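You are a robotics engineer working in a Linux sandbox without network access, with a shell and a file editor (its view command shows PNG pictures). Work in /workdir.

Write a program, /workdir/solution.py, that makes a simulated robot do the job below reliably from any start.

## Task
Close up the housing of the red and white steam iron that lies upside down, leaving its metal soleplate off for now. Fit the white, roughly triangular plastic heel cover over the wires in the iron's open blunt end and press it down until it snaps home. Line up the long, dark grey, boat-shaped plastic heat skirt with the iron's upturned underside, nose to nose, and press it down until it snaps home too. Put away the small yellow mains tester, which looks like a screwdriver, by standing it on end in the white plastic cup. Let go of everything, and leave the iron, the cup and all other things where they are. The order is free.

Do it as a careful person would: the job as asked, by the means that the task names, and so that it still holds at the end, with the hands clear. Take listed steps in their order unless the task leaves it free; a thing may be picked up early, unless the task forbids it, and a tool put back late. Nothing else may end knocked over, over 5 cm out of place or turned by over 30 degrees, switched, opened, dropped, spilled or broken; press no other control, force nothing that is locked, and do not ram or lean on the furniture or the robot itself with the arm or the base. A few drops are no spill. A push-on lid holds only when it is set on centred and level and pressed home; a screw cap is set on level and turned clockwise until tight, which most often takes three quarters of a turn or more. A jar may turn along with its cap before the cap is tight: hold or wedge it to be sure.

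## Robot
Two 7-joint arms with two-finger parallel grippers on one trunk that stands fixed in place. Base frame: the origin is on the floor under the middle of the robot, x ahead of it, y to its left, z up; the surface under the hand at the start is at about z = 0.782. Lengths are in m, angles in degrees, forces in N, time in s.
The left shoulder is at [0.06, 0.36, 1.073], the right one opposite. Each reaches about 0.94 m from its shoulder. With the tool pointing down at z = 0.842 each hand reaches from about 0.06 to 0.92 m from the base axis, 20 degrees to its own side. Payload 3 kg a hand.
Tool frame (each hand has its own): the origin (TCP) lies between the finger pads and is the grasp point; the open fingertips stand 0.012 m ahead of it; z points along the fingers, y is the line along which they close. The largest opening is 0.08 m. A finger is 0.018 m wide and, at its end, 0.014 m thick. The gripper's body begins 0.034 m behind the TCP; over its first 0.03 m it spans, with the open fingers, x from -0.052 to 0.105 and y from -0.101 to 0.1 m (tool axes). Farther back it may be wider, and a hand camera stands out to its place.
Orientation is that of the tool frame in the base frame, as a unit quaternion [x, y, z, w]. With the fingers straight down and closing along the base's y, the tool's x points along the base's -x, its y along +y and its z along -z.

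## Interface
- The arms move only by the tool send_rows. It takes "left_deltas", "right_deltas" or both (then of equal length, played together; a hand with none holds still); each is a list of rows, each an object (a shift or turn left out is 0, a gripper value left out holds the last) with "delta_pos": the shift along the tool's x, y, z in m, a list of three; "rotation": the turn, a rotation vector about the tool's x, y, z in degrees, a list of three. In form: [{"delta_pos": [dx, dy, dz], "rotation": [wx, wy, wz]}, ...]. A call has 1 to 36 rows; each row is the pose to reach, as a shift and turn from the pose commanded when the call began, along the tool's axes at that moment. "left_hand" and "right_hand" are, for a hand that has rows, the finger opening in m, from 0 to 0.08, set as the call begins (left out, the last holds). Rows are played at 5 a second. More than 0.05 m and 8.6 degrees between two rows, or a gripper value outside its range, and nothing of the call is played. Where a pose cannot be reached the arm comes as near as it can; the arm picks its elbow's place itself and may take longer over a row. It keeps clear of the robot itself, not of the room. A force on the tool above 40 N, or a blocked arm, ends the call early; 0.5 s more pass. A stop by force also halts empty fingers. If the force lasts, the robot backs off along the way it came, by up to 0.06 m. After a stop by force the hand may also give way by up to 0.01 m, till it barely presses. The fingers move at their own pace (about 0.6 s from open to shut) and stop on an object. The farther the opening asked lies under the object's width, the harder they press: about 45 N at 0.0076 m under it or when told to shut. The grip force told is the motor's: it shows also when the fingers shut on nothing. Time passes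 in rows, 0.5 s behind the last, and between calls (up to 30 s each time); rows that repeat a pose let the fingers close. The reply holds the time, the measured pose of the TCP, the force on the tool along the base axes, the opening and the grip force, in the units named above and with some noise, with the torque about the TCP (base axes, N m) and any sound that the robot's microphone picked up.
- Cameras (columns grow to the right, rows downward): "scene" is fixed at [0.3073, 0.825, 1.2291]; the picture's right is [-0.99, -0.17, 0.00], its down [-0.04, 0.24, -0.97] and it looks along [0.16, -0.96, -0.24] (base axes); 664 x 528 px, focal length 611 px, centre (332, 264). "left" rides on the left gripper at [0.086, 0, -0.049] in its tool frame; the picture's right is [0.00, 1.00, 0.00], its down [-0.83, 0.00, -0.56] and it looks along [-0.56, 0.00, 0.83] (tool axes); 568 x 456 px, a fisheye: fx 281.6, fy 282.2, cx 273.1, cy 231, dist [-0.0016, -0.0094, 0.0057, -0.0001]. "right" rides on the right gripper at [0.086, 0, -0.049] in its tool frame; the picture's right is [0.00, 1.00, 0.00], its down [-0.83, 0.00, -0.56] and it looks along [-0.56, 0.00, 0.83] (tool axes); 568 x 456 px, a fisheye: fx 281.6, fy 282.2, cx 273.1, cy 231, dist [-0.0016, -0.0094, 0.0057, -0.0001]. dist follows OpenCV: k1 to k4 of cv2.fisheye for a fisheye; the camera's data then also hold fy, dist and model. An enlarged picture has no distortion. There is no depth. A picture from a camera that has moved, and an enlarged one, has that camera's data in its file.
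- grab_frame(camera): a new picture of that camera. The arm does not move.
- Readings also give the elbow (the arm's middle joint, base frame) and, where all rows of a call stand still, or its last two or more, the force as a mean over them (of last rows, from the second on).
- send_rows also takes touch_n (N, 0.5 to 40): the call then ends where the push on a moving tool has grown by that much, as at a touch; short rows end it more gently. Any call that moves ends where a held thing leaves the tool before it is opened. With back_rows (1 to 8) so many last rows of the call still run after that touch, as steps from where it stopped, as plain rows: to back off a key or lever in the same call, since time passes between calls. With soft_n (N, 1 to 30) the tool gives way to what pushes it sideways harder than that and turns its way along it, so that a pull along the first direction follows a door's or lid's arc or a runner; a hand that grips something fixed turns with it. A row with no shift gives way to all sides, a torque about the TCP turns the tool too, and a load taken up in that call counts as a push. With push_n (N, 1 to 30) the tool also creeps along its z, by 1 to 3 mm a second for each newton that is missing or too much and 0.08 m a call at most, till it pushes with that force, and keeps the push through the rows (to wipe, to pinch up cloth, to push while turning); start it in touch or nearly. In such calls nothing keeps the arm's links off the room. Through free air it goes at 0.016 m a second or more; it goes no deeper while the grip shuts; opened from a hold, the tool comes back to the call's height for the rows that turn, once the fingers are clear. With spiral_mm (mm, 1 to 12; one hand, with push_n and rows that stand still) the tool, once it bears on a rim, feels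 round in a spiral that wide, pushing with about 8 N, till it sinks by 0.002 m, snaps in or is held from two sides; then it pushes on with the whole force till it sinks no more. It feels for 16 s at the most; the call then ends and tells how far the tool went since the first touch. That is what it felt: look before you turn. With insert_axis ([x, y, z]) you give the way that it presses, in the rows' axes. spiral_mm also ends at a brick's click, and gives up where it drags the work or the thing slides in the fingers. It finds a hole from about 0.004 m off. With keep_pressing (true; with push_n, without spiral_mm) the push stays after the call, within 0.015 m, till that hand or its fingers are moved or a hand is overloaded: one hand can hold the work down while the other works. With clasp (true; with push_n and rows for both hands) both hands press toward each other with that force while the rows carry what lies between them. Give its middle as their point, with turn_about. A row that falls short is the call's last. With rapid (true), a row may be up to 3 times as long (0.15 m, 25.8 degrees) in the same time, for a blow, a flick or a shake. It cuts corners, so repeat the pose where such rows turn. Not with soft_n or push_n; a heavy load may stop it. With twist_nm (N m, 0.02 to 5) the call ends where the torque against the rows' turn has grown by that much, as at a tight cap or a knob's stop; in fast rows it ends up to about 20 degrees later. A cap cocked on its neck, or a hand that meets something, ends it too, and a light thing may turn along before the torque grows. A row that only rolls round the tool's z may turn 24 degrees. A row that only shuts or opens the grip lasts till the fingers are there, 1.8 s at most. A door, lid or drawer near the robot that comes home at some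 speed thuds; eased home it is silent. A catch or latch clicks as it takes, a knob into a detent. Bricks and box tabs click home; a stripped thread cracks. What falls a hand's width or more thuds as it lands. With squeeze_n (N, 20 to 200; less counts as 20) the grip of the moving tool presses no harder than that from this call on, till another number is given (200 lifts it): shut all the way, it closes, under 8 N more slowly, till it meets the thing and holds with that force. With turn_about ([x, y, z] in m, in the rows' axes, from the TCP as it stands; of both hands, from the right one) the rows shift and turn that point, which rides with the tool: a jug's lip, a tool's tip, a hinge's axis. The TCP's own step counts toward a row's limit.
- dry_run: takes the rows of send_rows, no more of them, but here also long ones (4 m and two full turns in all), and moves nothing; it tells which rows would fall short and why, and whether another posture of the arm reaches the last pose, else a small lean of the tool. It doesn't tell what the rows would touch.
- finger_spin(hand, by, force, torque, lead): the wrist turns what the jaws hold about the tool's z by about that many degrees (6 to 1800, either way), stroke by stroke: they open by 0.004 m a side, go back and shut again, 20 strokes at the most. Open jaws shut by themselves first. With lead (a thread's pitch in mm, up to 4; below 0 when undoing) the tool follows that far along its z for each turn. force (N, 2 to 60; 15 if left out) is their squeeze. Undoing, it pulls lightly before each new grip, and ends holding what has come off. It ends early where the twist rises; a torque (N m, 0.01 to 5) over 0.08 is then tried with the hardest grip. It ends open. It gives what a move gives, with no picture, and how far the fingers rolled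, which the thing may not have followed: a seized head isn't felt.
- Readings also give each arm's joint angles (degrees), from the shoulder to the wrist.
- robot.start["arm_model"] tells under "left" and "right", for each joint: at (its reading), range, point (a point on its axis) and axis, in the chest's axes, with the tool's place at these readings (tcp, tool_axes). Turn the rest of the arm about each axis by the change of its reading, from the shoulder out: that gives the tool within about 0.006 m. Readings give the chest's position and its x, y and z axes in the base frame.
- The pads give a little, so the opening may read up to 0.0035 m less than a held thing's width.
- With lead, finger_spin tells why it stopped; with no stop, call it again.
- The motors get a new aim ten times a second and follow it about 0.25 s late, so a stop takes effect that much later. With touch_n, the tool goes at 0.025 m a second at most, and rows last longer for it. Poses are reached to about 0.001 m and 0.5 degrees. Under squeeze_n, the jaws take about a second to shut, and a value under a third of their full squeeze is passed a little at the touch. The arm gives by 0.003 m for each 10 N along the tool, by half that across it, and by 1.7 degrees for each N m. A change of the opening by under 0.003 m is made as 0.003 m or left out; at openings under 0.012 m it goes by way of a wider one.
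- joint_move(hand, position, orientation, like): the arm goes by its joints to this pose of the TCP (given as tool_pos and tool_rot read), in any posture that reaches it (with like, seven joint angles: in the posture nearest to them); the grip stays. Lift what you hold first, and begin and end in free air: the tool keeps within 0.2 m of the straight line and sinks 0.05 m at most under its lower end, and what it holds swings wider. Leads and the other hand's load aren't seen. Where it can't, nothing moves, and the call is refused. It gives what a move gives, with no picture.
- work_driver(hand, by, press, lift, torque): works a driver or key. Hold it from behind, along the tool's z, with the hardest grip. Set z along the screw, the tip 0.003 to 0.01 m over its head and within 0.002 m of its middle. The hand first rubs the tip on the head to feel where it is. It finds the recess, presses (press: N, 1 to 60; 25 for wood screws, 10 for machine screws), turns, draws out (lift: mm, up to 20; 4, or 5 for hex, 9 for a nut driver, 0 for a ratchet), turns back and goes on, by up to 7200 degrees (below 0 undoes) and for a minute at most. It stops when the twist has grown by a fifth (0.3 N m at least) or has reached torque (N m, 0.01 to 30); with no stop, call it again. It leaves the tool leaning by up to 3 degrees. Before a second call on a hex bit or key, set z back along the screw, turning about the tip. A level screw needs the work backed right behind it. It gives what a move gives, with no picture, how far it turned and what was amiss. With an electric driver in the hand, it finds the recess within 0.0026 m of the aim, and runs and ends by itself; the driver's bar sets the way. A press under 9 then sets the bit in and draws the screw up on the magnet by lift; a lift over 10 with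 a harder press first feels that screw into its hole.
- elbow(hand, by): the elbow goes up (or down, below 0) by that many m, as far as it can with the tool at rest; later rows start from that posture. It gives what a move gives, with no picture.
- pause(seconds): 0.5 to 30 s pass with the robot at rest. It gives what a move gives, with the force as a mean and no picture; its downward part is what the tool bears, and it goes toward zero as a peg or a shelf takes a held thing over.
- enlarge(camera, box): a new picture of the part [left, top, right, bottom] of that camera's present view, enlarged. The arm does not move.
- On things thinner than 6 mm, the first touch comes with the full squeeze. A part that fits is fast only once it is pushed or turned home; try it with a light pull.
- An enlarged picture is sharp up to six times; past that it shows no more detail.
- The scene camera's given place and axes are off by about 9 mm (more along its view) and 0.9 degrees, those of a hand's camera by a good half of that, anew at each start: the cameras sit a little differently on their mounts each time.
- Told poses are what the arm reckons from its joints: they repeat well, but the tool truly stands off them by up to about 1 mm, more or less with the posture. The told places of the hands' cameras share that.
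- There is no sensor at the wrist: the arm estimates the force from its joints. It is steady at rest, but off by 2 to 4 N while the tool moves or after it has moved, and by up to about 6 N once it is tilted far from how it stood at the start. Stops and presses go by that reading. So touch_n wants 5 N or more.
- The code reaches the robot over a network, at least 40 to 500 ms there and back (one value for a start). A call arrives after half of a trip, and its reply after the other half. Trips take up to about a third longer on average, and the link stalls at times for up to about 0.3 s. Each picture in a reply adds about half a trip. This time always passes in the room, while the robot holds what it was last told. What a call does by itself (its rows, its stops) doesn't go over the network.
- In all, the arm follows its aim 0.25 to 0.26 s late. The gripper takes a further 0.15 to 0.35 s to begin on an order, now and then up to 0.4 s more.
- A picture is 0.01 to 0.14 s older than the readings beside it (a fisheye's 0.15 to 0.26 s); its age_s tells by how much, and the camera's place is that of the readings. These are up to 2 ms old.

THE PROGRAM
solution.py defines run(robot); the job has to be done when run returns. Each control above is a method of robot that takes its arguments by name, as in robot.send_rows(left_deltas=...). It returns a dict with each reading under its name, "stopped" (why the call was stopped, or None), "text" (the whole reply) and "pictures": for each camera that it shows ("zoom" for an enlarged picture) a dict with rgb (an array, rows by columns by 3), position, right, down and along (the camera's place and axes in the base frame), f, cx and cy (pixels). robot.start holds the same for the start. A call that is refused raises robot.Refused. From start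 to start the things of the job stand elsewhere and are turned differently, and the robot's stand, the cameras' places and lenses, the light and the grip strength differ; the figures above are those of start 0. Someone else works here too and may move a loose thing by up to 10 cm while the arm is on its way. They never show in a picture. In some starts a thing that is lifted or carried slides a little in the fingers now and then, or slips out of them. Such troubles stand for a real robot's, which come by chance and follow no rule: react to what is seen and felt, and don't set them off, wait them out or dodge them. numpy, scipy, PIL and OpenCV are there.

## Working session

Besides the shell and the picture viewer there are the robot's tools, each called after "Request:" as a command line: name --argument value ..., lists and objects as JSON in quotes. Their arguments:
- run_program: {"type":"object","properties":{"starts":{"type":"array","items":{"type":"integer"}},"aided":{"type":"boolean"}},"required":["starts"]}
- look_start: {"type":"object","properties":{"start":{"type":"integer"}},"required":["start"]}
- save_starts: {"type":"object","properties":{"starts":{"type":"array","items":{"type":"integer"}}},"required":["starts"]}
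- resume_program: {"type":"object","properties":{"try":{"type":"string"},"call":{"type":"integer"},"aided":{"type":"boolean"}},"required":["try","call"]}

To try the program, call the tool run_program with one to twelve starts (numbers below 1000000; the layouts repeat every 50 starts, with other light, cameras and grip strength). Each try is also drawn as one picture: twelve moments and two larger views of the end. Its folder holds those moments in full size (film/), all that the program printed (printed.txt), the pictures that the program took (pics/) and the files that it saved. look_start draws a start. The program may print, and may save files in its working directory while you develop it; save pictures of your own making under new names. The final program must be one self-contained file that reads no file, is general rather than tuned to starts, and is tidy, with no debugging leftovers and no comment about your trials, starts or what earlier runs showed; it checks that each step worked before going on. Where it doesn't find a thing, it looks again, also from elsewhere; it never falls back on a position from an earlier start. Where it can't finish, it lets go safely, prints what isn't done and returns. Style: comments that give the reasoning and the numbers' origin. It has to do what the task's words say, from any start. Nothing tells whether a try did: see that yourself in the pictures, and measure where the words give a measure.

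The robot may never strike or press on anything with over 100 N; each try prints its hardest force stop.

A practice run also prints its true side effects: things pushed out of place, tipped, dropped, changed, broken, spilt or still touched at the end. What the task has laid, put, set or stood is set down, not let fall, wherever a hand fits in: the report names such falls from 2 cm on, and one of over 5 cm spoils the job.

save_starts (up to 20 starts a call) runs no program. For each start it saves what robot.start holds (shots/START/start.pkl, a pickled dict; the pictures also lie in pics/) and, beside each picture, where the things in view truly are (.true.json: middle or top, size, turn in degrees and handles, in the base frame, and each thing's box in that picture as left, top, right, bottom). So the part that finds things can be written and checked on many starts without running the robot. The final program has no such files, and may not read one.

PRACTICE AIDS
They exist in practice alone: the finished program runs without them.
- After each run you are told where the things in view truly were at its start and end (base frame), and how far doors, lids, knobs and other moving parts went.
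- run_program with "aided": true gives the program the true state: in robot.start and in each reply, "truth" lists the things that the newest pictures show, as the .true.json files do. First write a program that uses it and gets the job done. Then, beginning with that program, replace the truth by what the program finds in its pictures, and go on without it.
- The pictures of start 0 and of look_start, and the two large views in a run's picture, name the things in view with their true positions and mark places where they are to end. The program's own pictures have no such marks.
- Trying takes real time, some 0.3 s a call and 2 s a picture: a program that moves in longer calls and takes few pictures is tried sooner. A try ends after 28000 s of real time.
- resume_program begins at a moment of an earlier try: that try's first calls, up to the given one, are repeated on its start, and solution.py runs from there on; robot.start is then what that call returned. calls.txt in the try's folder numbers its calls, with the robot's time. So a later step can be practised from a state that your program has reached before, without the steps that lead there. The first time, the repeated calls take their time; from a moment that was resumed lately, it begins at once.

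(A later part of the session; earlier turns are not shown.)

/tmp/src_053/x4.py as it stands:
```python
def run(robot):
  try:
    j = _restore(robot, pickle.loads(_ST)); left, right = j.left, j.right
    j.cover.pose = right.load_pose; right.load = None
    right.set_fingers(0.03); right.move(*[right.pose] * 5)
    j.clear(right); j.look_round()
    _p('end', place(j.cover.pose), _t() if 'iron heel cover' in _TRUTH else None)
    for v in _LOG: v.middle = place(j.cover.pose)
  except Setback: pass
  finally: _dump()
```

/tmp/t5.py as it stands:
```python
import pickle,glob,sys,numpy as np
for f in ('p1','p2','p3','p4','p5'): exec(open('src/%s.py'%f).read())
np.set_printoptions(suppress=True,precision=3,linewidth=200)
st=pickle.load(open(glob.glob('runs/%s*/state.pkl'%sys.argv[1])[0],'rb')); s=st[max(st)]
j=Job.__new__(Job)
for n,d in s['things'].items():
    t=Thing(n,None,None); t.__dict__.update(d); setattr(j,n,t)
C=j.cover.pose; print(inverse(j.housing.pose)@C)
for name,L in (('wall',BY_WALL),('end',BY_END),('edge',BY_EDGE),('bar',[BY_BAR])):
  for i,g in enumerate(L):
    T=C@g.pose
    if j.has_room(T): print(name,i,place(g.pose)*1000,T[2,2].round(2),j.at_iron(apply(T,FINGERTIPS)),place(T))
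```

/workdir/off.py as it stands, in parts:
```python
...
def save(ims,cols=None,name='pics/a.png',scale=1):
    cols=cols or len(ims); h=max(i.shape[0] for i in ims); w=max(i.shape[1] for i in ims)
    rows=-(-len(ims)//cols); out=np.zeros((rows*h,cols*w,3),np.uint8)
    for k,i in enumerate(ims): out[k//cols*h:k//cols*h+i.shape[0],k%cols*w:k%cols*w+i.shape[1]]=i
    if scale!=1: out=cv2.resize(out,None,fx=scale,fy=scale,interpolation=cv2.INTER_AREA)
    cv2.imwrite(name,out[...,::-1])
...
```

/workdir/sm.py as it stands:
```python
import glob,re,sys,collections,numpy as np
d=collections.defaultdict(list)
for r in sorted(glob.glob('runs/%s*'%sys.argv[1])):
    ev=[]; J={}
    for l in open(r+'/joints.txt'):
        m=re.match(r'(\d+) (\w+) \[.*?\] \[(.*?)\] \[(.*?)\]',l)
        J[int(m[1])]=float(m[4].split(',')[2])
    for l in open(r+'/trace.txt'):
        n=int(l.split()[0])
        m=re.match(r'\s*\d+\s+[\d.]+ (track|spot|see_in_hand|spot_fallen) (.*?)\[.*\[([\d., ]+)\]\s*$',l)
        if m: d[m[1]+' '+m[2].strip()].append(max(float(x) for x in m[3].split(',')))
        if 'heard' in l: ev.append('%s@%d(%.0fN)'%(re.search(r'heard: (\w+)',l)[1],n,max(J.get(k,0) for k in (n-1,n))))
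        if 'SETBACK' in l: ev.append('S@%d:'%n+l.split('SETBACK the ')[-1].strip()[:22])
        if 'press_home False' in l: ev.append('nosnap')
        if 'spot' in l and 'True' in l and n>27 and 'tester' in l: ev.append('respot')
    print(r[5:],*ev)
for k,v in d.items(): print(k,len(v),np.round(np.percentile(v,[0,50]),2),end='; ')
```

View /workdir/runs/088_start143/film.png

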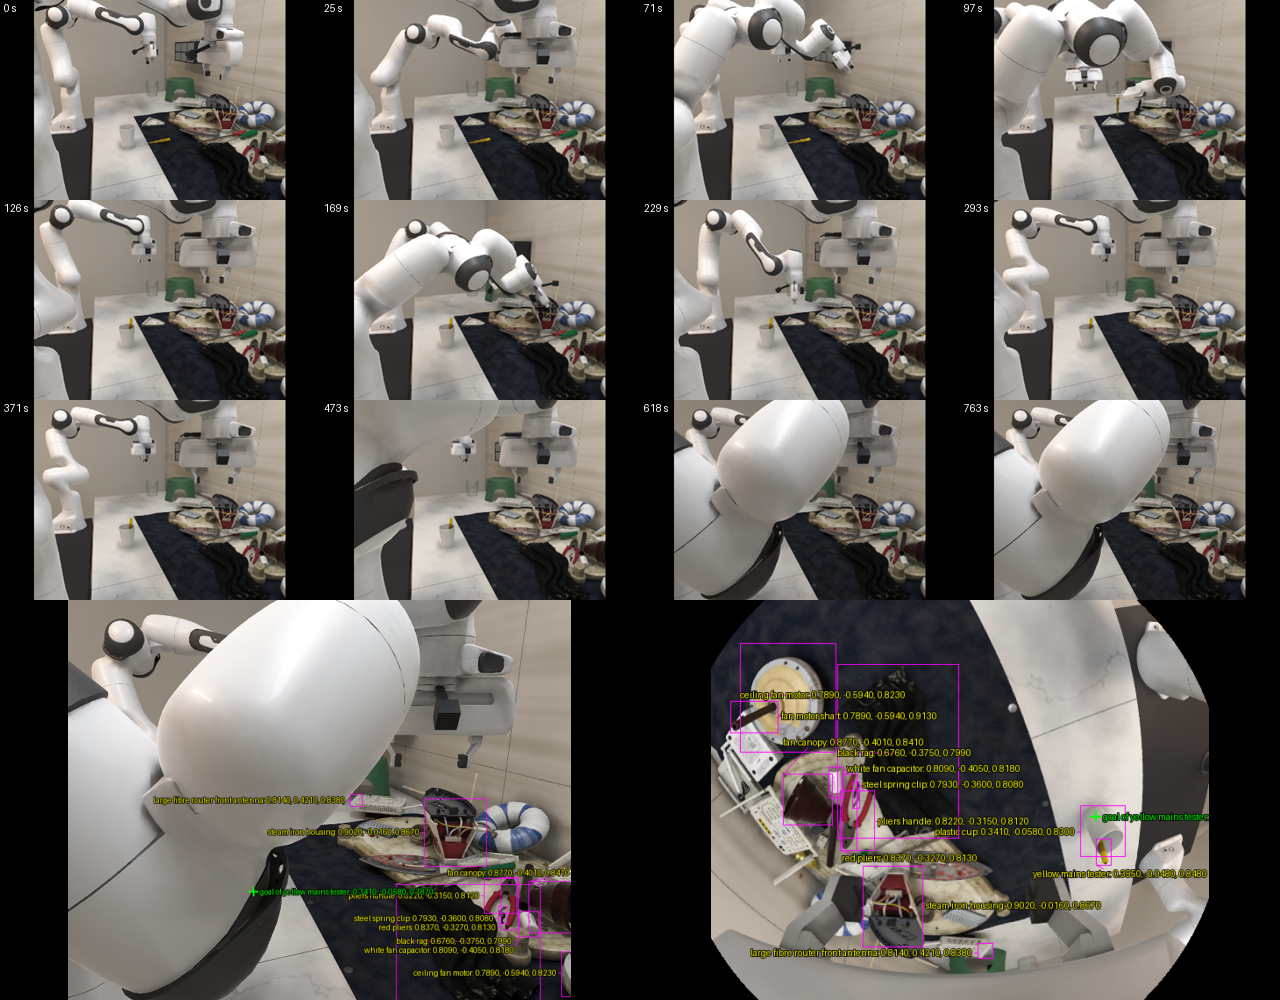

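```bash
cd /workdir && sed -n 112,140p runs/088_start143/calls.txt | cut -c1-220; ls runs/088_start143/pics | sed -n 50,90p; python /tmp/t5.py 088_start143 | tail -30; python sm.py 088
```

```text
112 262.5 s send_rows
113 270.2 s send_rows
114 270.5 s grab_frame
115 271.0 s enlarge
116 275.6 s send_rows
117 275.9 s enlarge
118 279.1 s send_rows
119 279.4 s grab_frame
120 279.9 s enlarge
121 282.3 s send_rows
122 283.8 s send_rows
123 287.4 s send_rows
124 288.8 s send_rows
125 293.2 s send_rows
126 297.1 s send_rows
127 297.4 s grab_frame
128 300.7 s send_rows
129 301.1 s grab_frame
130 304.5 s send_rows
131 304.8 s grab_frame
132 308.3 s send_rows
133 308.7 s grab_frame
134 319.4 s send_rows
135 319.6 s dry_run
136 319.9 s dry_run
137 320.3 s dry_run
138 323.6 s send_rows
139 323.8 s grab_frame
140 327.2 s send_rows
081_zoom.png
083_right.json
083_right.png
084_zoom.json
084_zoom.png
089_right.json
089_right.png
090_zoom.json
090_zoom.png
113_right.json
113_right.png
115_right.json
115_right.png
118_right.json
118_right.png
120_right.json
120_right.png
125_left.json
125_left.png
127_left.json
127_left.png
133_right.json
133_right.png
134_left.json
134_left.png
142_right.json
142_right.png
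143_zoom.json
143_zoom.png
146_zoom.json
146_zoom.png
148_right.json
148_right.png
149_zoom.json
149_zoom.png
157_right.json
157_right.png
159_right.json
159_right.png
161_right.json
161_right.png
[[-0.427 -0.864  0.265 -0.164]
 [ 0.904 -0.4    0.154 -0.057]
 [-0.027  0.305  0.952 -0.034]
 [ 0.     0.     0.     1.   ]]
088_start139 snap@82(19N) snap@130(19N)
088_start140 snap@82(20N) snap@131(14N)
088_start141 snap@82(21N) snap@129(18N)
088_start142 snap@84(20N) snap@132(18N)
088_start143 snap@82(22N) S@121:heel cover slipped out S@137:137 319.4 SETBACK no h S@149:149 345.2 SETBACK no h S@157:157 360.5 SETBACK no h S@170:170 396.3 SETBACK no h S@178:178 411.8 SETBACK no h S@187:187 437.0 SETBACK no h S@196:196 462.0 SETBACK no h S@205:205 487.0 SETBACK no h S@214:214 510.9 SETBACK no h S@223:223 534.7 SETBACK no h S@237:237 569.6 SETBACK no h S@245:245 584.9 SETBACK no h S@258:258 618.2 SETBACK no h S@266:266 633.7 SETBACK no h S@275:275 657.8 SETBACK no h S@284:284 681.4 SETBACK no h S@293:293 705.4 SETBACK no h S@302:302 729.2 SETBACK no h S@311:311 753.2 SETBACK no h
088_start144 snap@83(24N) snap@133(21N)
088_start145 snap@84(22N) snap@132(19N)
088_start146 snap@82(19N) snap@130(18N)
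088_start147 respot snap@86(19N) snap@135(19N)
088_start148 S@35:mains tester slipped o respot respot snap@105(15N) snap@155(18N)
088_start149 respot snap@87(20N) snap@136(20N)
088_start150 S@35:mains tester slipped o respot respot snap@129(16N) snap@176(16N)
spot iron True 12 [0.59 0.7 ]; spot cup True 12 [0.36 0.44]; spot mains tester True 18 [0.41 0.58]; track mains tester 38 [0.52 0.77]; track cup 26 [0.6  0.71]; see_in_hand right mains tester 12 [0.71 0.81]; spot heat skirt True 12 [0.61 0.62]; track heat skirt 24 [0.57 0.66]; track iron 60 [0.69 0.79]; see_in_hand right heat skirt 24 [0.57 0.64]; spot heel cover True 12 [0.64 0.68]; track heel cover 24 [0.86 0.94]; see_in_hand left heel cover 12 [0.77 0.88]; see_in_hand right heel cover 12 [0.69 0.74]; spot_fallen True 19 [0.41 0.57]; 
```

```bash
cd /workdir && ls runs/088_start143/pics | sed -n 76,110p | tr '\n' ' '; python - <<'E'
from PIL import Image
import glob
fs=['146_zoom','148_right','149_zoom','157_right','159_right','161_right','163_right']
ims=[Image.open(f'/workdir/runs/088_start143/pics/{f}.png').convert('RGB') for f in fs]
W=Image.new('RGB',(568*3,456*3))
for i,im in enumerate(ims):
    im=im.copy(); im.thumbnail((568,456)); W.paste(im,(568*(i%3),456*(i//3)))
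W.save('/tmp/v.png')
E
```

```text
142_right.png 143_zoom.json 143_zoom.png 146_zoom.json 146_zoom.png 148_right.json 148_right.png 149_zoom.json 149_zoom.png 157_right.json 157_right.png 159_right.json 159_right.png 161_right.json 161_right.png 163_right.json 163_right.png 170_right.json 170_right.png 173_right.json 173_right.png 175_right.json 175_right.png 177_right.json 177_right.png 184_right.json 184_right.png 186_right.json 186_right.png 188_right.json 188_right.png 190_right.json 190_right.png 194_right.json 194_right.png 
```

View /tmp/v.png

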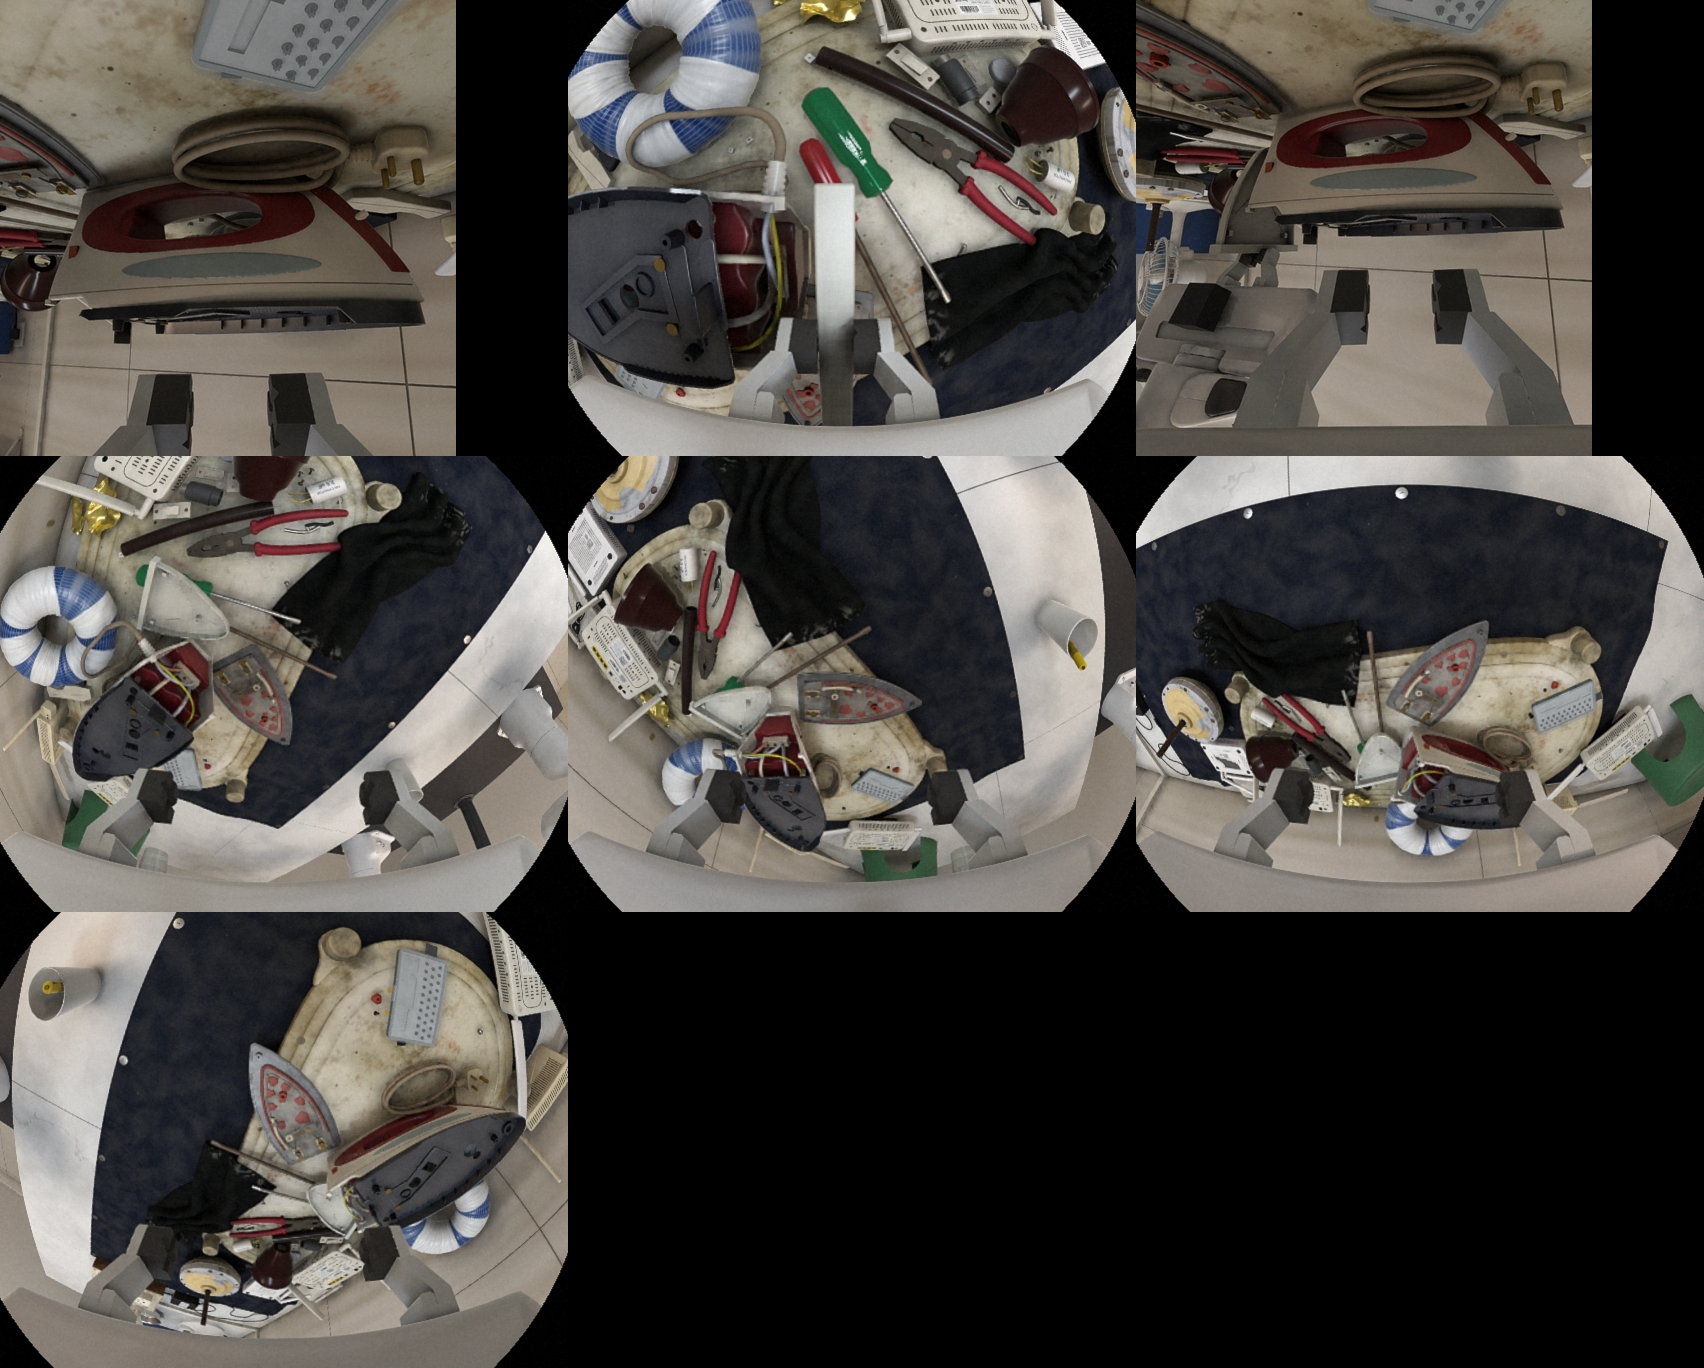

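```bash
cd /workdir && cat src/p4.py; cat src/dbg.py | head -120
```

```text
# ----------------------------------------------------------------------------------------------------------- arms

# Fingers straight down, closing along y, with the camera toward the robot. This turn is its own inverse.
DOWN = turn('y', 180)
# A hand at this height clears the iron, the tallest thing on the bench, by 0.1 m.
CRUISE = 1.06
# The force reading is off by up to 4 N in motion, so a touch has to be stronger than that.
TOUCH = 7


class Setback(Exception):
    """A step has not gone as it should, and has to be begun again."""


class Grip(NamedTuple):
    """A way to hold a thing."""
    pose: np.ndarray   # of the tool, in the thing's frame
    opening: float     # of the fingers before and after
    thickness: tuple   # the least and the most that they may read when shut
    slack: np.ndarray  # how the thing can shift and turn in them, as refine takes it
    entry: float = 0   # the open hand comes down this far along its x from the pose, and then slides in


class Link:
    """The robot's controls, with the newest readings and a count of the snaps heard, less the pops that undid them."""

    def __init__(self, robot):
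        self.robot, self.readings, self.snaps = robot, dict(robot.start), 0
        self.arms = Arm(self, 'left'), Arm(self, 'right')

    def call(self, control, **arguments):
        try:
            reply = getattr(self.robot, control)(**arguments)
        except self.robot.Refused as why:
            raise Setback(f'{control} was refused: {why}') from None
        self.readings.update(reply)
        heard = reply['text'].partition('heard:')[2].partition('\n')[0]
        self.snaps += heard.count('snap') - heard.count('pop')
        return reply


class Arm:
    """One arm with its gripper and camera. Its poses are in the calibrated frame that both arms share."""

    def __init__(self, link, name):
        self.link, self.name = link, name
        self.side = 1 if name == 'left' else -1
        self.error = np.zeros(9)
        self.lens = link.readings['pictures'].get(name)
        self.load = None  # the thing in the fingers,
        self.grip = None  # the way it was taken,
        self.hold = None  # and the tool's pose in its frame as last measured

    def reading(self, what):
        return self.link.readings[f'{self.name}_{what}']

    @property
    def told(self):
        return pose(Rotation.from_quat(self.reading('tool_rot')).as_matrix(), self.reading('tool_pos'))

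    @property
    def pose(self):
        return shift(*self.error[6:]) @ self.told

    @property
    def load_pose(self):
        return self.pose @ inverse(self.hold)

    def twist(self, T):
        """Split an orientation into the wrist's twist from the middle of its range (degrees) and the tool's lean.

        The last joint turns 166 degrees each way from a heading of 64 degrees toward the other arm; a hand that
        leans toward that arm gets further round. Paths are laid in these terms, so that they never try to go round
        through the joint's stop.
        """
        _, _, z, w = Rotation.from_matrix((T @ DOWN)[:3, :3]).as_quat()
        heading, least = np.degrees(2 * np.arctan2(z, w)), 20 * self.side - 180
        return (heading + 64 * self.side - least) % 360 + least, rotvec(T @ DOWN @ turn('z', -heading))

    def path(self, waypoints, step):
        """Poses from here through the waypoints, no more than step and 8.3 degrees (a row's limit: 8.6) apart."""
        poses, a = [], self.pose
        for b in waypoints:
            (twist_a, lean_a), (twist_b, lean_b) = self.twist(a), self.twist(b)

            def between(t):
                return (shift(*place(a) + t * (place(b) - place(a))) @ spin(lean_a + t * (lean_b - lean_a))
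                        @ turn('z', twist_a + t * (twist_b - twist_a) - 64 * self.side) @ DOWN)

            degrees = 10 * max(angle(between(t), between(t + 0.1)) for t in (0, 0.45, 0.9))
            count = int(max(np.linalg.norm(place(b) - place(a)) / step, degrees / 8.3)) + 1
            poses += [between(t) for t in np.arange(1, count + 1) / count]
            a = b
        return poses

    def rows(self, start, poses):
        rows, before = [], np.zeros(3)
        for step in inverse(start) @ np.array(poses):
            turned = np.degrees(rotvec(step))
            if np.linalg.norm(turned - before) > 180:  # go on past a half turn, not round the other way
                turned -= 360 * unit(turned)
            rows.append({'delta_pos': place(step).tolist(), 'rotation': turned.tolist()})
            before = turned
        return {f'{self.name}_deltas': rows}

    def send(self, start, poses, width=None, touch=None):
        """Play poses as rows, and check that the load is still there. Returns why the call stopped, if it did."""
        options = {key: value for key, value in ((f'{self.name}_hand', width), ('touch_n', touch)) if value is not None}
        stopped = self.link.call('send_rows', **self.rows(start, poses), **options)['stopped']
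        for arm in self.link.arms:
            arm.check_load()
        return stopped

    def check_load(self):
        told_so = f'({self.name} hand): the held thing left' in self.link.readings['text']
        if self.load and (told_so or self.reading('width') < self.grip.thickness[0]):
            thing, thing.pose, thing.astray, self.load = self.load, self.load_pose, True, None
            raise Setback(f'the {thing.name} slipped out of the {self.name} hand')

    def move(self, *waypoints, step=0.04, width=None, touch=None):
        """Go through the waypoints. Returns whether it ended early at a touch, which only touch allows."""
        start, poses = self.pose, self.path(waypoints, step) + [waypoints[-1]] * 2
        for first in range(0, len(poses), 36):
            part = poses[first:first + 36]
            if stopped := self.send(start, part, width, touch):
                if touch:
                    return True
                raise Setback(f'the {self.name} arm was {stopped}')
            start, width = part[-1], None
        if not near(self.pose, waypoints[-1], 0.008, 4):
            raise Setback(f'the {self.name} arm fell short of its goal')
        return False

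    def flight(self, goal):
        """Waypoints to a goal: straight if it is close by, else over everything."""
        if near(self.pose, goal, 0.04, 15):
            return [goal]
        return [shift(z=max(0, CRUISE - T[2, 3])) @ T for T in (self.pose, goal)] + [goal]

    def fly(self, goal, width=None):
        if width is not None or not near(self.pose, goal, 0.002, 1):
            self.move(*self.flight(goal), width=width)

    def reaches(self, goal):
        if abs(self.twist(goal)[0]) > 155:
            return False
        poses = self.path(self.flight(goal), 0.1)
        poses = poses[::-int(np.ceil(len(poses) / 36))][::-1]
        return 'short by' not in self.link.call('dry_run', **self.rows(self.pose, poses))['text']

    def park(self):
        """Go high up in front of its own shoulder, out of the other arm's way."""
        goal = shift(0.55, 0.42 * self.side, 1.15) @ turn('z', -64 * self.side) @ DOWN
        try:
            self.fly(goal)
        except Setback:  # a stretched arm cannot go straight up, but it can draw in toward a point over its shoulder
            self.nudge(0.1 * unit((0.06, 0.36 * self.side, 1.4) - place(self.pose)))
            self.fly(goal)

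    def nudge(self, way):
        """Shift the empty hand slowly by this vector, or by as much of it as the arm can reach."""
        goal = shift(*way) @ self.pose
        self.send(self.pose, self.path([goal], 0.02) + [goal])

    def carry(self, *poses, **options):
        """Like move, with the waypoints given for the load."""
        return self.move(*(T @ self.hold for T in poses), **options)

    def set_fingers(self, width):
        """Five rows at rest cover the gripper's delay and its travel. Returns why it stopped early, if it did."""
        rows = self.rows(self.pose, [self.pose] * 5)
        return self.link.call('send_rows', **rows, **{f'{self.name}_hand': width})['stopped']

    def close_on(self, thing, grip):
        """Grip the thing where the hand now is, and check by the opening that it holds the part that was meant."""
        if self.set_fingers(0.0) or not grip.thickness[0] <= self.reading('width') <= grip.thickness[1]:
            self.set_fingers(grip.opening)
            raise Setback(f'the {self.name} hand missed the {thing.name}')
        self.load, self.grip, self.hold = thing, grip, inverse(thing.pose) @ self.pose

    def release(self, distance):
        """Let go, and back out along the fingers."""
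        self.load.pose, self.load = self.load_pose, None
        self.set_fingers(self.grip.opening)
        self.nudge(-distance * self.pose[:3, 2])

    def set_down(self, depth):
        """Lower the load by up to depth until it touches, and let go."""
        self.move(shift(z=-depth) @ self.pose, step=0.005, touch=TOUCH)
        self.release(0.04)

    def press_home(self):
        """Press straight down in steps of 2 mm until a snap is heard; then ease off. Returns whether it snapped.

        Push fits take 30 N at the most, and these are home within 7 mm. The arm gives by about a millimetre for each
        newton here, so the steps raise the force gently, and what the tool has not followed has to be taken back.
        """
        snaps, top, sent = self.link.snaps, self.pose[2, 3], 0.0
        while (self.link.snaps == snaps and self.reading('wrist_force')[2] < 33 and sent < 0.05
               and top - self.pose[2, 3] < 0.012):
            if self.send(self.pose, [mm(z=-2) @ self.pose] * 2):
                return self.link.snaps > snaps
            sent += 0.002
        self.send(self.pose, [shift(z=sent - (top - self.pose[2, 3])) @ self.pose] * 3)
        return self.link.snaps > snaps

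    def look(self, target=None, radius=None):
        """Take a picture: the whole view, or an enlargement of what lies within radius of the target."""
        if target is None or self.lens is None:
            picture = self.lens = self.link.call('grab_frame', camera=self.name)['pictures'][self.name]
        else:
            whole = View(self.lens, self.told, self.name)
            whole.T = self.pose @ MOUNT
            middle = whole.project(np.asarray(target))
            half = whole.focal[0] * np.arctan(radius / np.linalg.norm(target - whole.eye))
            box = np.clip([middle - half, middle + half], 0, np.array(whole.rgb.shape[1::-1]) - 1)
            reply = self.link.call('enlarge', camera=self.name, box=box.astype(int).ravel().tolist())
            picture = reply['pictures']['zoom']
        return View(picture, self.told, self.name).correct(self.error)

    def watch(self, frame, eye):
        """Put the camera at eye (mm in frame), facing frame's origin, with the hand above it, clear of the bench."""
        eye = apply(frame, np.array(eye) / 1000)
        self.fly(viewpoint(eye, place(frame), np.cross(UP, place(frame) - eye)))




# ---- development only
import pickle, time, traceback
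_LOG, _TRUTH = [], {}
np.set_printoptions(suppress=True, precision=2, linewidth=200)
def _e(T, T0):
    D = inverse(T0) @ T; return np.r_[place(D) * 1000, np.degrees(rotvec(D))].round(1)
_call = Link.call
def _c(self, control, **a):
    r = _call(self, control, **a); Link.n = getattr(Link, 'n', 0) + 1; Link.me = self
    for t in r.get('truth') or []: _TRUTH[t['name']] = t
    if control == 'dry_run':
        if 'every row' not in r['text']: _p('dry', r['text'][:200])
    elif 'heard' in r['text'] or 'short by' in r['text'] or (r['stopped'] and 'as much as was asked' not in r['stopped']):
        _p('!', [l[:170] for l in r['text'].split('\n') if 'heard' in l or 'short by' in l or 'stopped' in l])
    elif r['stopped']:
        h = 'left' if 'left_deltas' in a else 'right'; _p('touch', r['stopped'][:30], r[h + '_tool_pos'], r[h + '_wrist_force'], len(a[h + '_deltas']))
    if control in ('send_rows', 'joint_move'):
        h = a.get('hand') or ('left' if 'left_deltas' in a else 'right'); print(Link.n, h, np.round(r[h + '_joint angles']).astype(int), np.array(r[h + '_tool_pos']) * 1000, r[h + '_wrist_force'], r[h + '_width'], [f.name for f in traceback.extract_stack()[-6:-1]], file=_J, flush=True)
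    if hasattr(Job, 'me'): _STATE[Link.n] = _state(Job.me)
    return r
Link.call = _c
_STATE = {}
_GRIPS = [BY_TAB, BY_BAR] + BY_WALL + BY_END + BY_SHANK + BY_EDGE
_NAMES = ('housing', 'skirt', 'cover', 'tester', 'cup')
def _state(j):
    return dict(things={n: {k: v for k, v in getattr(j, n).__dict__.items() if k in ('pose', 'astray', 'home', 'done')} for n in _NAMES}, big=len(j.housing.model) > len(HOUSING),
                arms=[(a.error, a.hold, [i for i, g in enumerate(_GRIPS) if g is a.grip], [n for n in _NAMES if getattr(j, n) is a.load]) for a in j.link.arms])
_jinit = Job.__init__
def _ji(self, robot): _jinit(self, robot); Job.me = self; Link.n = 0; Link.me = self.link
Job.__init__ = _ji
def _restore(robot, st):
    j = Job(robot)
    for n, d in st['things'].items(): getattr(j, n).__dict__.update(d)
    if st['big']: j.housing.model = np.vstack([HOUSING, placed(SKIRT_SEAT, SKIRT)])
    for a, (e, g, sp, l) in zip(j.link.arms, st['arms']): a.error, a.hold, a.grip, a.load = e, g, _GRIPS[sp[0]] if sp else None, getattr(j, l[0]) if l else None
    j.calibrated = True
    return j
def _dump():
    pickle.dump([{k: x for k, x in v.__dict__.items() if k != 'colours'} for v in _LOG], open('views.pkl', 'wb')); pickle.dump(_STATE, open('state.pkl', 'wb'))
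_F = open('trace.txt', 'w'); _J = open('joints.txt', 'w')
def _p(*a): print('%3d %5.1f' % (Link.n, Link.me.readings['time']), *a, file=_F, flush=True)
_look = Arm.look
def _l(self, *a):
    v = _look(self, *a); v.n = Link.n; v.tag = traceback.extract_stack()[-2].name; v.truth = dict(_TRUTH); _LOG.append(v); return v
Arm.look = _l
def _wrap(cls, name, show):
    f = getattr(cls, name)
    def g(self, *a, **k):
        r = f(self, *a, **k); _p(name, *show(self, r, *a, **k)); return r
    setattr(cls, name, g)
def _xy(T): return None if T is None else np.r_[place(T) * 1000, np.degrees(np.arctan2(T[1, 0], T[0, 0])), T[2, 2]].round(1)
_bf = best_fit; _SH = []
def best_fit(*a, **k):
    r = _bf(*a, **k); _SH.append(round(float(r[1]), 2)); return r
def _sh():
    s = list(_SH); _SH.clear(); return s
_wrap(Job, 'spot', lambda s, r, t, *a, **k: (t.name, r, _xy(t.pose), _sh()))
_wrap(Job, 'spot_fallen', lambda s, r, t: (r, _xy(t.pose), t.pose[2, :3], bool(t.tumbled), _sh(), _t() if 'iron heel cover' in _TRUTH else ''))
_wrap(Job, 'way_to', lambda s, r, t: (t.ways[r][0].name, [i for i, g in enumerate(_GRIPS) if g is t.ways[r][1]], (t.pose @ t.ways[r][1].pose)[2, 2].round(2)))
_wrap(Job, 'track', lambda s, r, t, *a: (t.name, _xy(t.pose), _sh()))
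_wrap(Job, 'see_in_hand', lambda s, r, arm, *a: (arm.name, arm.load.name, _e(inverse(arm.hold), inverse(arm.grip.pose)), _sh()))
def _tr(name):
    try:
        h = _TRUTH['steam iron housing']; return (apply(inverse(shift(*h['centre']) @ turn('z', h['yaw']) @ mm(0, 6.5, 0)), _TRUTH[name]['centre']) * 1000 - ((18.7, 0.2, 74) if 'skirt' in name else (-147, 0, 2))).round(1)
    except KeyError: return ''
_wrap(Job, 'see_on_iron', lambda s, r, part, *a: (_e(r @ inverse(SKIRT_SEAT if part is s.skirt else COVER_SEAT) @ mm(*place(SKIRT_SEAT if part is s.skirt else COVER_SEAT) * 1000), mm(*place(SKIRT_SEAT if part is s.skirt else COVER_SEAT) * 1000)), 'true', _tr('iron ' + part.name)))
_wrap(Job, 'tester_in_cup', lambda s, r: (r,))
_wrap(Arm, 'close_on', lambda s, r, t, *a: (s.name, t.name, s.reading('width'), [i for i, g in enumerate(_GRIPS) if g is s.grip]))
_wrap(Arm, 'press_home', lambda s, r: (r, s.reading('wrist_force')))
_cal = calibrate
def calibrate(v):
    r = _cal(v); _p('calibrate', r[0]['left'] * 1000, r[0]['right'] * 1000, r[1]); return r
_init = Setback.__init__
def _i(self, *a): _init(self, *a); _p('SETBACK', *a)
Setback.__init__ = _i
_run = run
def run(robot):
    try: _run(robot)
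    finally: _dump()

def _fast(robot):
    """start 1 without the survey"""
    j = Job(robot); j.calibrated = True
    j.left.error = np.array([1.97, 3.58, -0.18, 3.13, 9.01, -6.38, 0.6, 0.71, -0.38]) / 1000; j.right.error = np.array([-0.23, 3.83, -4.03, 3.23, -4.86, 8.72, 0, 0, 0]) / 1000
    j.housing.pose = mm(895.2, -13.7, 866.8) @ turn('z', 65.7); j.cup.pose = mm(385.7, 64.1, 782)
    j.cover.pose = j.cover.home = mm(541, 149, 790) @ turn('z', -38); j.tester.pose = j.tester.home = mm(487.5, -80, 788.5) @ turn('z', 180)
    return j
def _t(name='iron heel cover'):
    t = _TRUTH[name]; return t['centre'], t['yaw'], t['tilt'], t['foot_top_z']
_carry = Arm.carry
def _ca(self, *a, **k):
    if self.grip is BY_BAR and k.get('step') == 0.01: _p('hold', _e(inverse(self.hold), inverse(BY_BAR.pose)), _sh())
    return _carry(self, *a, **k)
Arm.carry = _ca
def _resume(robot, st):
    j = _restore(robot, pickle.loads(st)); j.left.look(); j.right.look(); return j
```

```bash
cd /workdir && grep -n "^121\|^ *12[0-3]" runs/088_start143/trace.txt | cut -c1-900; cat /tmp/t5.py; cat src/x4.py; grep -h " hold " runs/0[78]*/trace.txt | awk '{print $4,$5,$6}' | sort | uniq -c | sort -k1 -n | tail -30
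```

```text
38:120 279.1 track iron [896.  -14.4 867.2  65.8   1. ] [0.74]
39:120 279.1 hold [10.   0.  -0.5 -0.   0.1 -0. ] [0.74]
40:121 282.3 ! ['stopped in row 6 (right hand): the held thing left the tool; the commanded pose is now the measured one']
41:121 282.3 SETBACK the heel cover slipped out of the right hand
import pickle,glob,sys,numpy as np
for f in ('p1','p2','p3','p4','p5'): exec(open('src/%s.py'%f).read())
np.set_printoptions(suppress=True,precision=3,linewidth=200)
st=pickle.load(open(glob.glob('runs/%s*/state.pkl'%sys.argv[1])[0],'rb')); s=st[max(st)]
j=Job.__new__(Job)
for n,d in s['things'].items():
    t=Thing(n,None,None); t.__dict__.update(d); setattr(j,n,t)
C=j.cover.pose; print(inverse(j.housing.pose)@C)
for name,L in (('wall',BY_WALL),('end',BY_END),('edge',BY_EDGE),('bar',[BY_BAR])):
  for i,g in enumerate(L):
    T=C@g.pose
    if j.has_room(T): print(name,i,place(g.pose)*1000,T[2,2].round(2),j.at_iron(apply(T,FINGERTIPS)),place(T))
def run(robot):
  try:
    j = _resume(robot, _ST); left, right = j.left, j.right
    for d in pickle.load(open('/workdir/runs/059_start13/views.pkl', 'rb'))[-4:]:
        v = View.__new__(View); v.__dict__.update(d); j.before_cover.append(v)
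    j.housing.home = j.housing.pose
    j.cover.pose, j.cover.astray, right.load = right.load_pose, True, None
    right.set_fingers(0.03); right.move(*[right.pose] * 5)
    for _ in range(3):
        j.tidy_up()
        if j.cover.done: break
        succeeds(j.fit_cover)
    j.tidy_up(); print('done', j.cover.done)
  finally: _dump()
      1 [ 1.5 0.1
      1 [ 1.6 0.1
      1 [ 2. 0.6
      1 [ 2.1 -1.1
      1 [ 2.3 0.5
      1 [ 2.5 -0.7
      1 [ 2.5 -0.9
      1 [ 2.8 -0.3
      1 [ 3.1 -0.4
      1 [ 3.1 0.1
      1 [ 3.2 0.1
      1 [ 3.3 0.1
      1 [ 3.8 -0.7
      1 [ 3.9 -0.5
      1 [ 4.1 -1.
      1 [ 4.2 -1.2
      1 [ 4.3 0.
      1 [ 4.4 -0.
      1 [ 5.8 0.1
      1 [ 6.1 1.1
      1 [ 6.5 -0.1
      1 [ 6.5 -0.9
      1 [ 6.8 0.5
      1 [ 8.8 1.
      1 [-0.1 0.4 -0.6
      1 [-0.3 -0. -0.7
      1 [-0.5 -1. -0.1
      1 [-0.6 -0.6 -0.3
      1 [-1. 0. -0.8
      1 [10. 0. -0.5
```

```bash
cd /workdir && grep -H " hold " runs/0[678]*/trace.txt | sed 's/\[ */[/' | awk '{v=$4; gsub(/\[/,"",v); if (v+0>2.4) print}' | cut -c1-120; echo; for r in $(grep -H " hold " runs/0[678]*/trace.txt | sed 's/\[ */[/' | awk '{v=$4; gsub(/\[/,"",v); if (v+0>5) print $1}' | cut -d: -f1); do echo $r; grep "see_in_hand right heel\| hold \|press_home\|SETBACK" $r | head -8 | cut -c1-120; done; sed -n '/^11[0-9] /p;/^12[0-3] /p' runs/088_start143/joints.txt | cut -c1-200; grep "dry" runs/088_start143/trace.txt | head -4; cat src/p2.py | sed -n '/COVER\|FACE\|HOLLOW\|heel cover/Ip'
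```

```text
runs/078_start103/trace.txt:140 288.3 hold [6.5 -0.9 -0.1  0.  -0.4 -0.4] [0.8]
runs/078_start106/trace.txt:371 790.2 hold [3.2  0.1 -1.3  0.   0.4 -0.4] [0.78]
runs/078_start109/trace.txt:140 332.5 hold [5.8  0.1 -0.6  0.1 -0.  -0.2] [0.67]
runs/078_start112/trace.txt:119 274.3 hold [4.4 -0.  -0.5  0.  -0.1 -0.6] [0.76]
runs/086_start114/trace.txt:176 431.2 hold [3.1 -0.4 -0.6 -0.6 -0.1 -1. ] [0.81]
runs/086_start119/trace.txt:126 269.0 hold [3.8 -0.7 -0.3  0.1 -0.2 -0.1] [0.75]
runs/086_start120/trace.txt:140 322.4 hold [6.1  1.1 -0.8 -0.2 -0.1  0.4] [0.74]
runs/086_start121/trace.txt:120 292.5 hold [2.5 -0.9 -0.8 -0.5  0.1 -0.2] [0.76]
runs/086_start123/trace.txt:152 320.0 hold [6.8  0.5  0.1 -0.1 -0.3  0.2] [0.61]
runs/086_start126/trace.txt:124 257.7 hold [3.1  0.1  0.  -0.1 -0.3  0.1] [0.66]
runs/087_start127/trace.txt:140 305.6 hold [8.8  1.  -0.2 -0.1 -0.2  0.1] [0.74]
runs/087_start135/trace.txt:159 327.3 hold [4.3  0.  -0.8 -0.1  0.3 -0.3] [0.76]
runs/088_start140/trace.txt:121 267.1 hold [3.3  0.1  0.2 -0.2 -0.2  0.1] [0.57]
runs/088_start142/trace.txt:122 308.6 hold [4.2 -1.2 -0.6 -0.2 -0.2 -0.3] [0.79]
runs/088_start143/trace.txt:120 279.1 hold [10.   0.  -0.5 -0.   0.1 -0. ] [0.74]
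runs/088_start144/trace.txt:121 305.2 hold [4.1 -1.  -0.7  0.1  0.  -0.8] [0.56]
runs/088_start148/trace.txt:143 336.0 hold [3.9 -0.5 -0.8 -0.2 -0.2 -0.6] [0.77]
runs/088_start149/trace.txt:125 265.6 hold [2.8 -0.3 -0.5 -0.1 -0.2 -0. ] [0.64]
runs/088_start150/trace.txt:167 354.4 hold [6.5 -0.1 -0.1 -0.2 -0.6 -0.7] [0.82]

runs/078_start103/trace.txt
 35  84.5 SETBACK the mains tester slipped out of the right hand
103 210.5 press_home True [-1.4, -1.8, 2.9]
135 281.1 see_in_hand right heel cover [ 5.8 -0.9  0.   0.1 -0.4 -0.4] [0.79]
140 288.3 hold [ 6.5 -0.9 -0.1  0.  -0.4 -0.4] [0.8]
151 302.2 press_home True [-0.3, -0.5, 0.1]
runs/078_start109/trace.txt
 35  92.7 SETBACK the mains tester slipped out of the right hand
103 241.7 press_home True [1.6, 0.7, 0.5]
135 323.5 see_in_hand right heel cover [ 2.   0.  -0.8  0.1 -0.1 -0.2] [0.7]
140 332.5 hold [ 5.8  0.1 -0.6  0.1 -0.  -0.2] [0.67]
153 353.7 press_home True [3.2, -0.6, 1.9]
runs/086_start120/trace.txt
 35  88.1 SETBACK the mains tester slipped out of the right hand
103 233.4 press_home True [0.0, -0.3, 4.5]
135 313.4 see_in_hand right heel cover [-1.1  0.9 -0.5 -0.1 -0.   0.4] [0.75]
140 322.4 hold [ 6.1  1.1 -0.8 -0.2 -0.1  0.4] [0.74]
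151 340.1 press_home True [1.3, -0.1, 2.7]
runs/086_start123/trace.txt
 83 171.2 press_home True [0.6, -1.1, 4.7]
104 216.1 SETBACK the heel cover slipped out of the left hand
147 312.7 see_in_hand right heel cover [ 0.5  0.5  0.1 -0.  -0.3  0.2] [0.72]
152 320.0 hold [ 6.8  0.5  0.1 -0.1 -0.3  0.2] [0.61]
164 336.0 press_home True [2.1, -1.1, 1.7]
runs/087_start127/trace.txt
 35  88.7 SETBACK the mains tester slipped out of the right hand
103 222.8 press_home True [0.2, -0.3, 2.7]
135 297.8 see_in_hand right heel cover [-1.1  0.9 -0.1 -0.  -0.2  0.1] [0.72]
140 305.6 hold [ 8.8  1.  -0.2 -0.1 -0.2  0.1] [0.74]
151 321.2 press_home True [1.6, -0.6, 2.2]
runs/088_start143/trace.txt
 83 190.9 press_home True [0.3, -1.0, 0.7]
115 270.2 see_in_hand right heel cover [-0.8  0.  -0.4  0.   0.1 -0. ] [0.72]
120 279.1 hold [10.   0.  -0.5 -0.   0.1 -0. ] [0.74]
121 282.3 SETBACK the heel cover slipped out of the right hand
137 319.4 SETBACK no hand can get at the heel cover
149 345.2 SETBACK no hand can get at the heel cover
157 360.5 SETBACK no hand can get at the heel cover
170 396.3 SETBACK no hand can get at the heel cover
runs/088_start150/trace.txt
 35  86.6 SETBACK the mains tester slipped out of the right hand
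130 269.4 press_home True [0.4, -1.1, 2.2]
162 346.1 see_in_hand right heel cover [ 6.6 -0.1 -0.2 -0.2 -0.6 -0.7] [0.79]
167 354.4 hold [ 6.5 -0.1 -0.1 -0.2 -0.6 -0.7] [0.82]
177 369.6 press_home True [-0.9, -0.5, 0.2]
110 left [-30  48  51 112  48  51  85] [595.8  47.9 900.5] [-0.3, 0.5, 2.8] 0.022 ['succeeds', 'fit_cover', 'hand_over', 'release', 'set_fingers']
111 left [-39  42  49 109  43  64  87] [624.5 157.2 940.9] [-0.6, 0.1, 2.2] 0.022 ['fit_cover', 'hand_over', 'release', 'nudge', 'send']
112 right [ 12   7  24 126 -40  41 -91] [553.5 -60.3 989.1] [0.5, -1.0, 1.3] 0.0143 ['offer_cover', '_ca', 'carry', 'move', 'send']
113 left [-46  59  77 104 -12  61 -87] [ 630.    97.2 1001.1] [-0.5, -0.6, 1.4] 0.022 ['offer_cover', 'watch', 'fly', 'move', 'send']
116 left [-28  37  48 113 -11   4 -28] [746.  132.1 979.4] [-0.4, -0.5, 1.8] 0.022 ['watch_iron', 'watch', 'fly', 'move', 'send']
118 right [   4   42   17   79  -38   46 -117] [ 823.7 -166.1  969.9] [-0.1, -1.6, 0.9] 0.014 ['offer_cover', '_ca', 'carry', 'move', 'send']
121 right [   6   45   16   76  -39   47 -117] [ 830.5 -152.6  954. ] [2.1, -1.8, 4.9] 0.0 ['offer_cover', '_ca', 'carry', 'move', 'send']
122 left [-34  34  53 117 -10   6 -29] [ 730.9  146.3 1001.5] [-0.4, -0.7, 2.0] 0.022 ['succeeds', '<lambda>', 'clear', 'nudge', 'send']
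123 left [-116   28  120  119  -25   76  -51] [ 550.   420.2 1149.9] [0.4, -1.4, 0.3] 0.022 ['clear', 'park', 'fly', 'move', 'send']
135 319.4 dry left hand would fall short: row 13, 14, 15, 16, 17, 18, 19, 20, 21, 22 (row 13: the arm is stretched; short by 0.005 m and 1.0 degrees; no clear posture reaches the last pose from here)
136 319.4 dry left hand would fall short: row 13, 14, 15, 16, 17, 18, 19, 20, 21, 22 (row 13: the arm is stretched; short by 0.005 m and 1.0 degrees; no clear posture reaches the last pose from here)
137 319.4 dry right hand would fall short: row 5, 6, 7, 8 (row 5: the arm is stretched; short by 0.004 m and 0.0 degrees; no clear posture reaches the last pose from here)
147 345.2 dry left hand would fall short: row 13, 14, 15, 16, 17, 18, 19, 20, 21, 22 (row 13: the arm is stretched; short by 0.03 m and 6.0 degrees; no clear posture reaches the last pose from here)
# A square edge shows as long as one of its two faces does: 135 degrees, less 10 for grazing views.
    # what still shows from above with the skirt on: the side wall's top at the heel, and the lug for the cover
# Heel cover: origin in its middle, x toward the tip, z out of its hollow side. A wall 10 mm high runs round it,
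HOLLOW = np.vstack([
COVER = np.vstack([HOLLOW, both_sides(
HALF_FACE = np.array(level(WALL, 5) + level([(-54, 60), (-62.7, 60), (-62.7, 40), (-62.7, 20), (-62.7, 0)], 7.5)) / 1000
FACE = np.vstack([HALF_FACE, HALF_FACE[-2:0:-1] * (1, -1, 1)])
```

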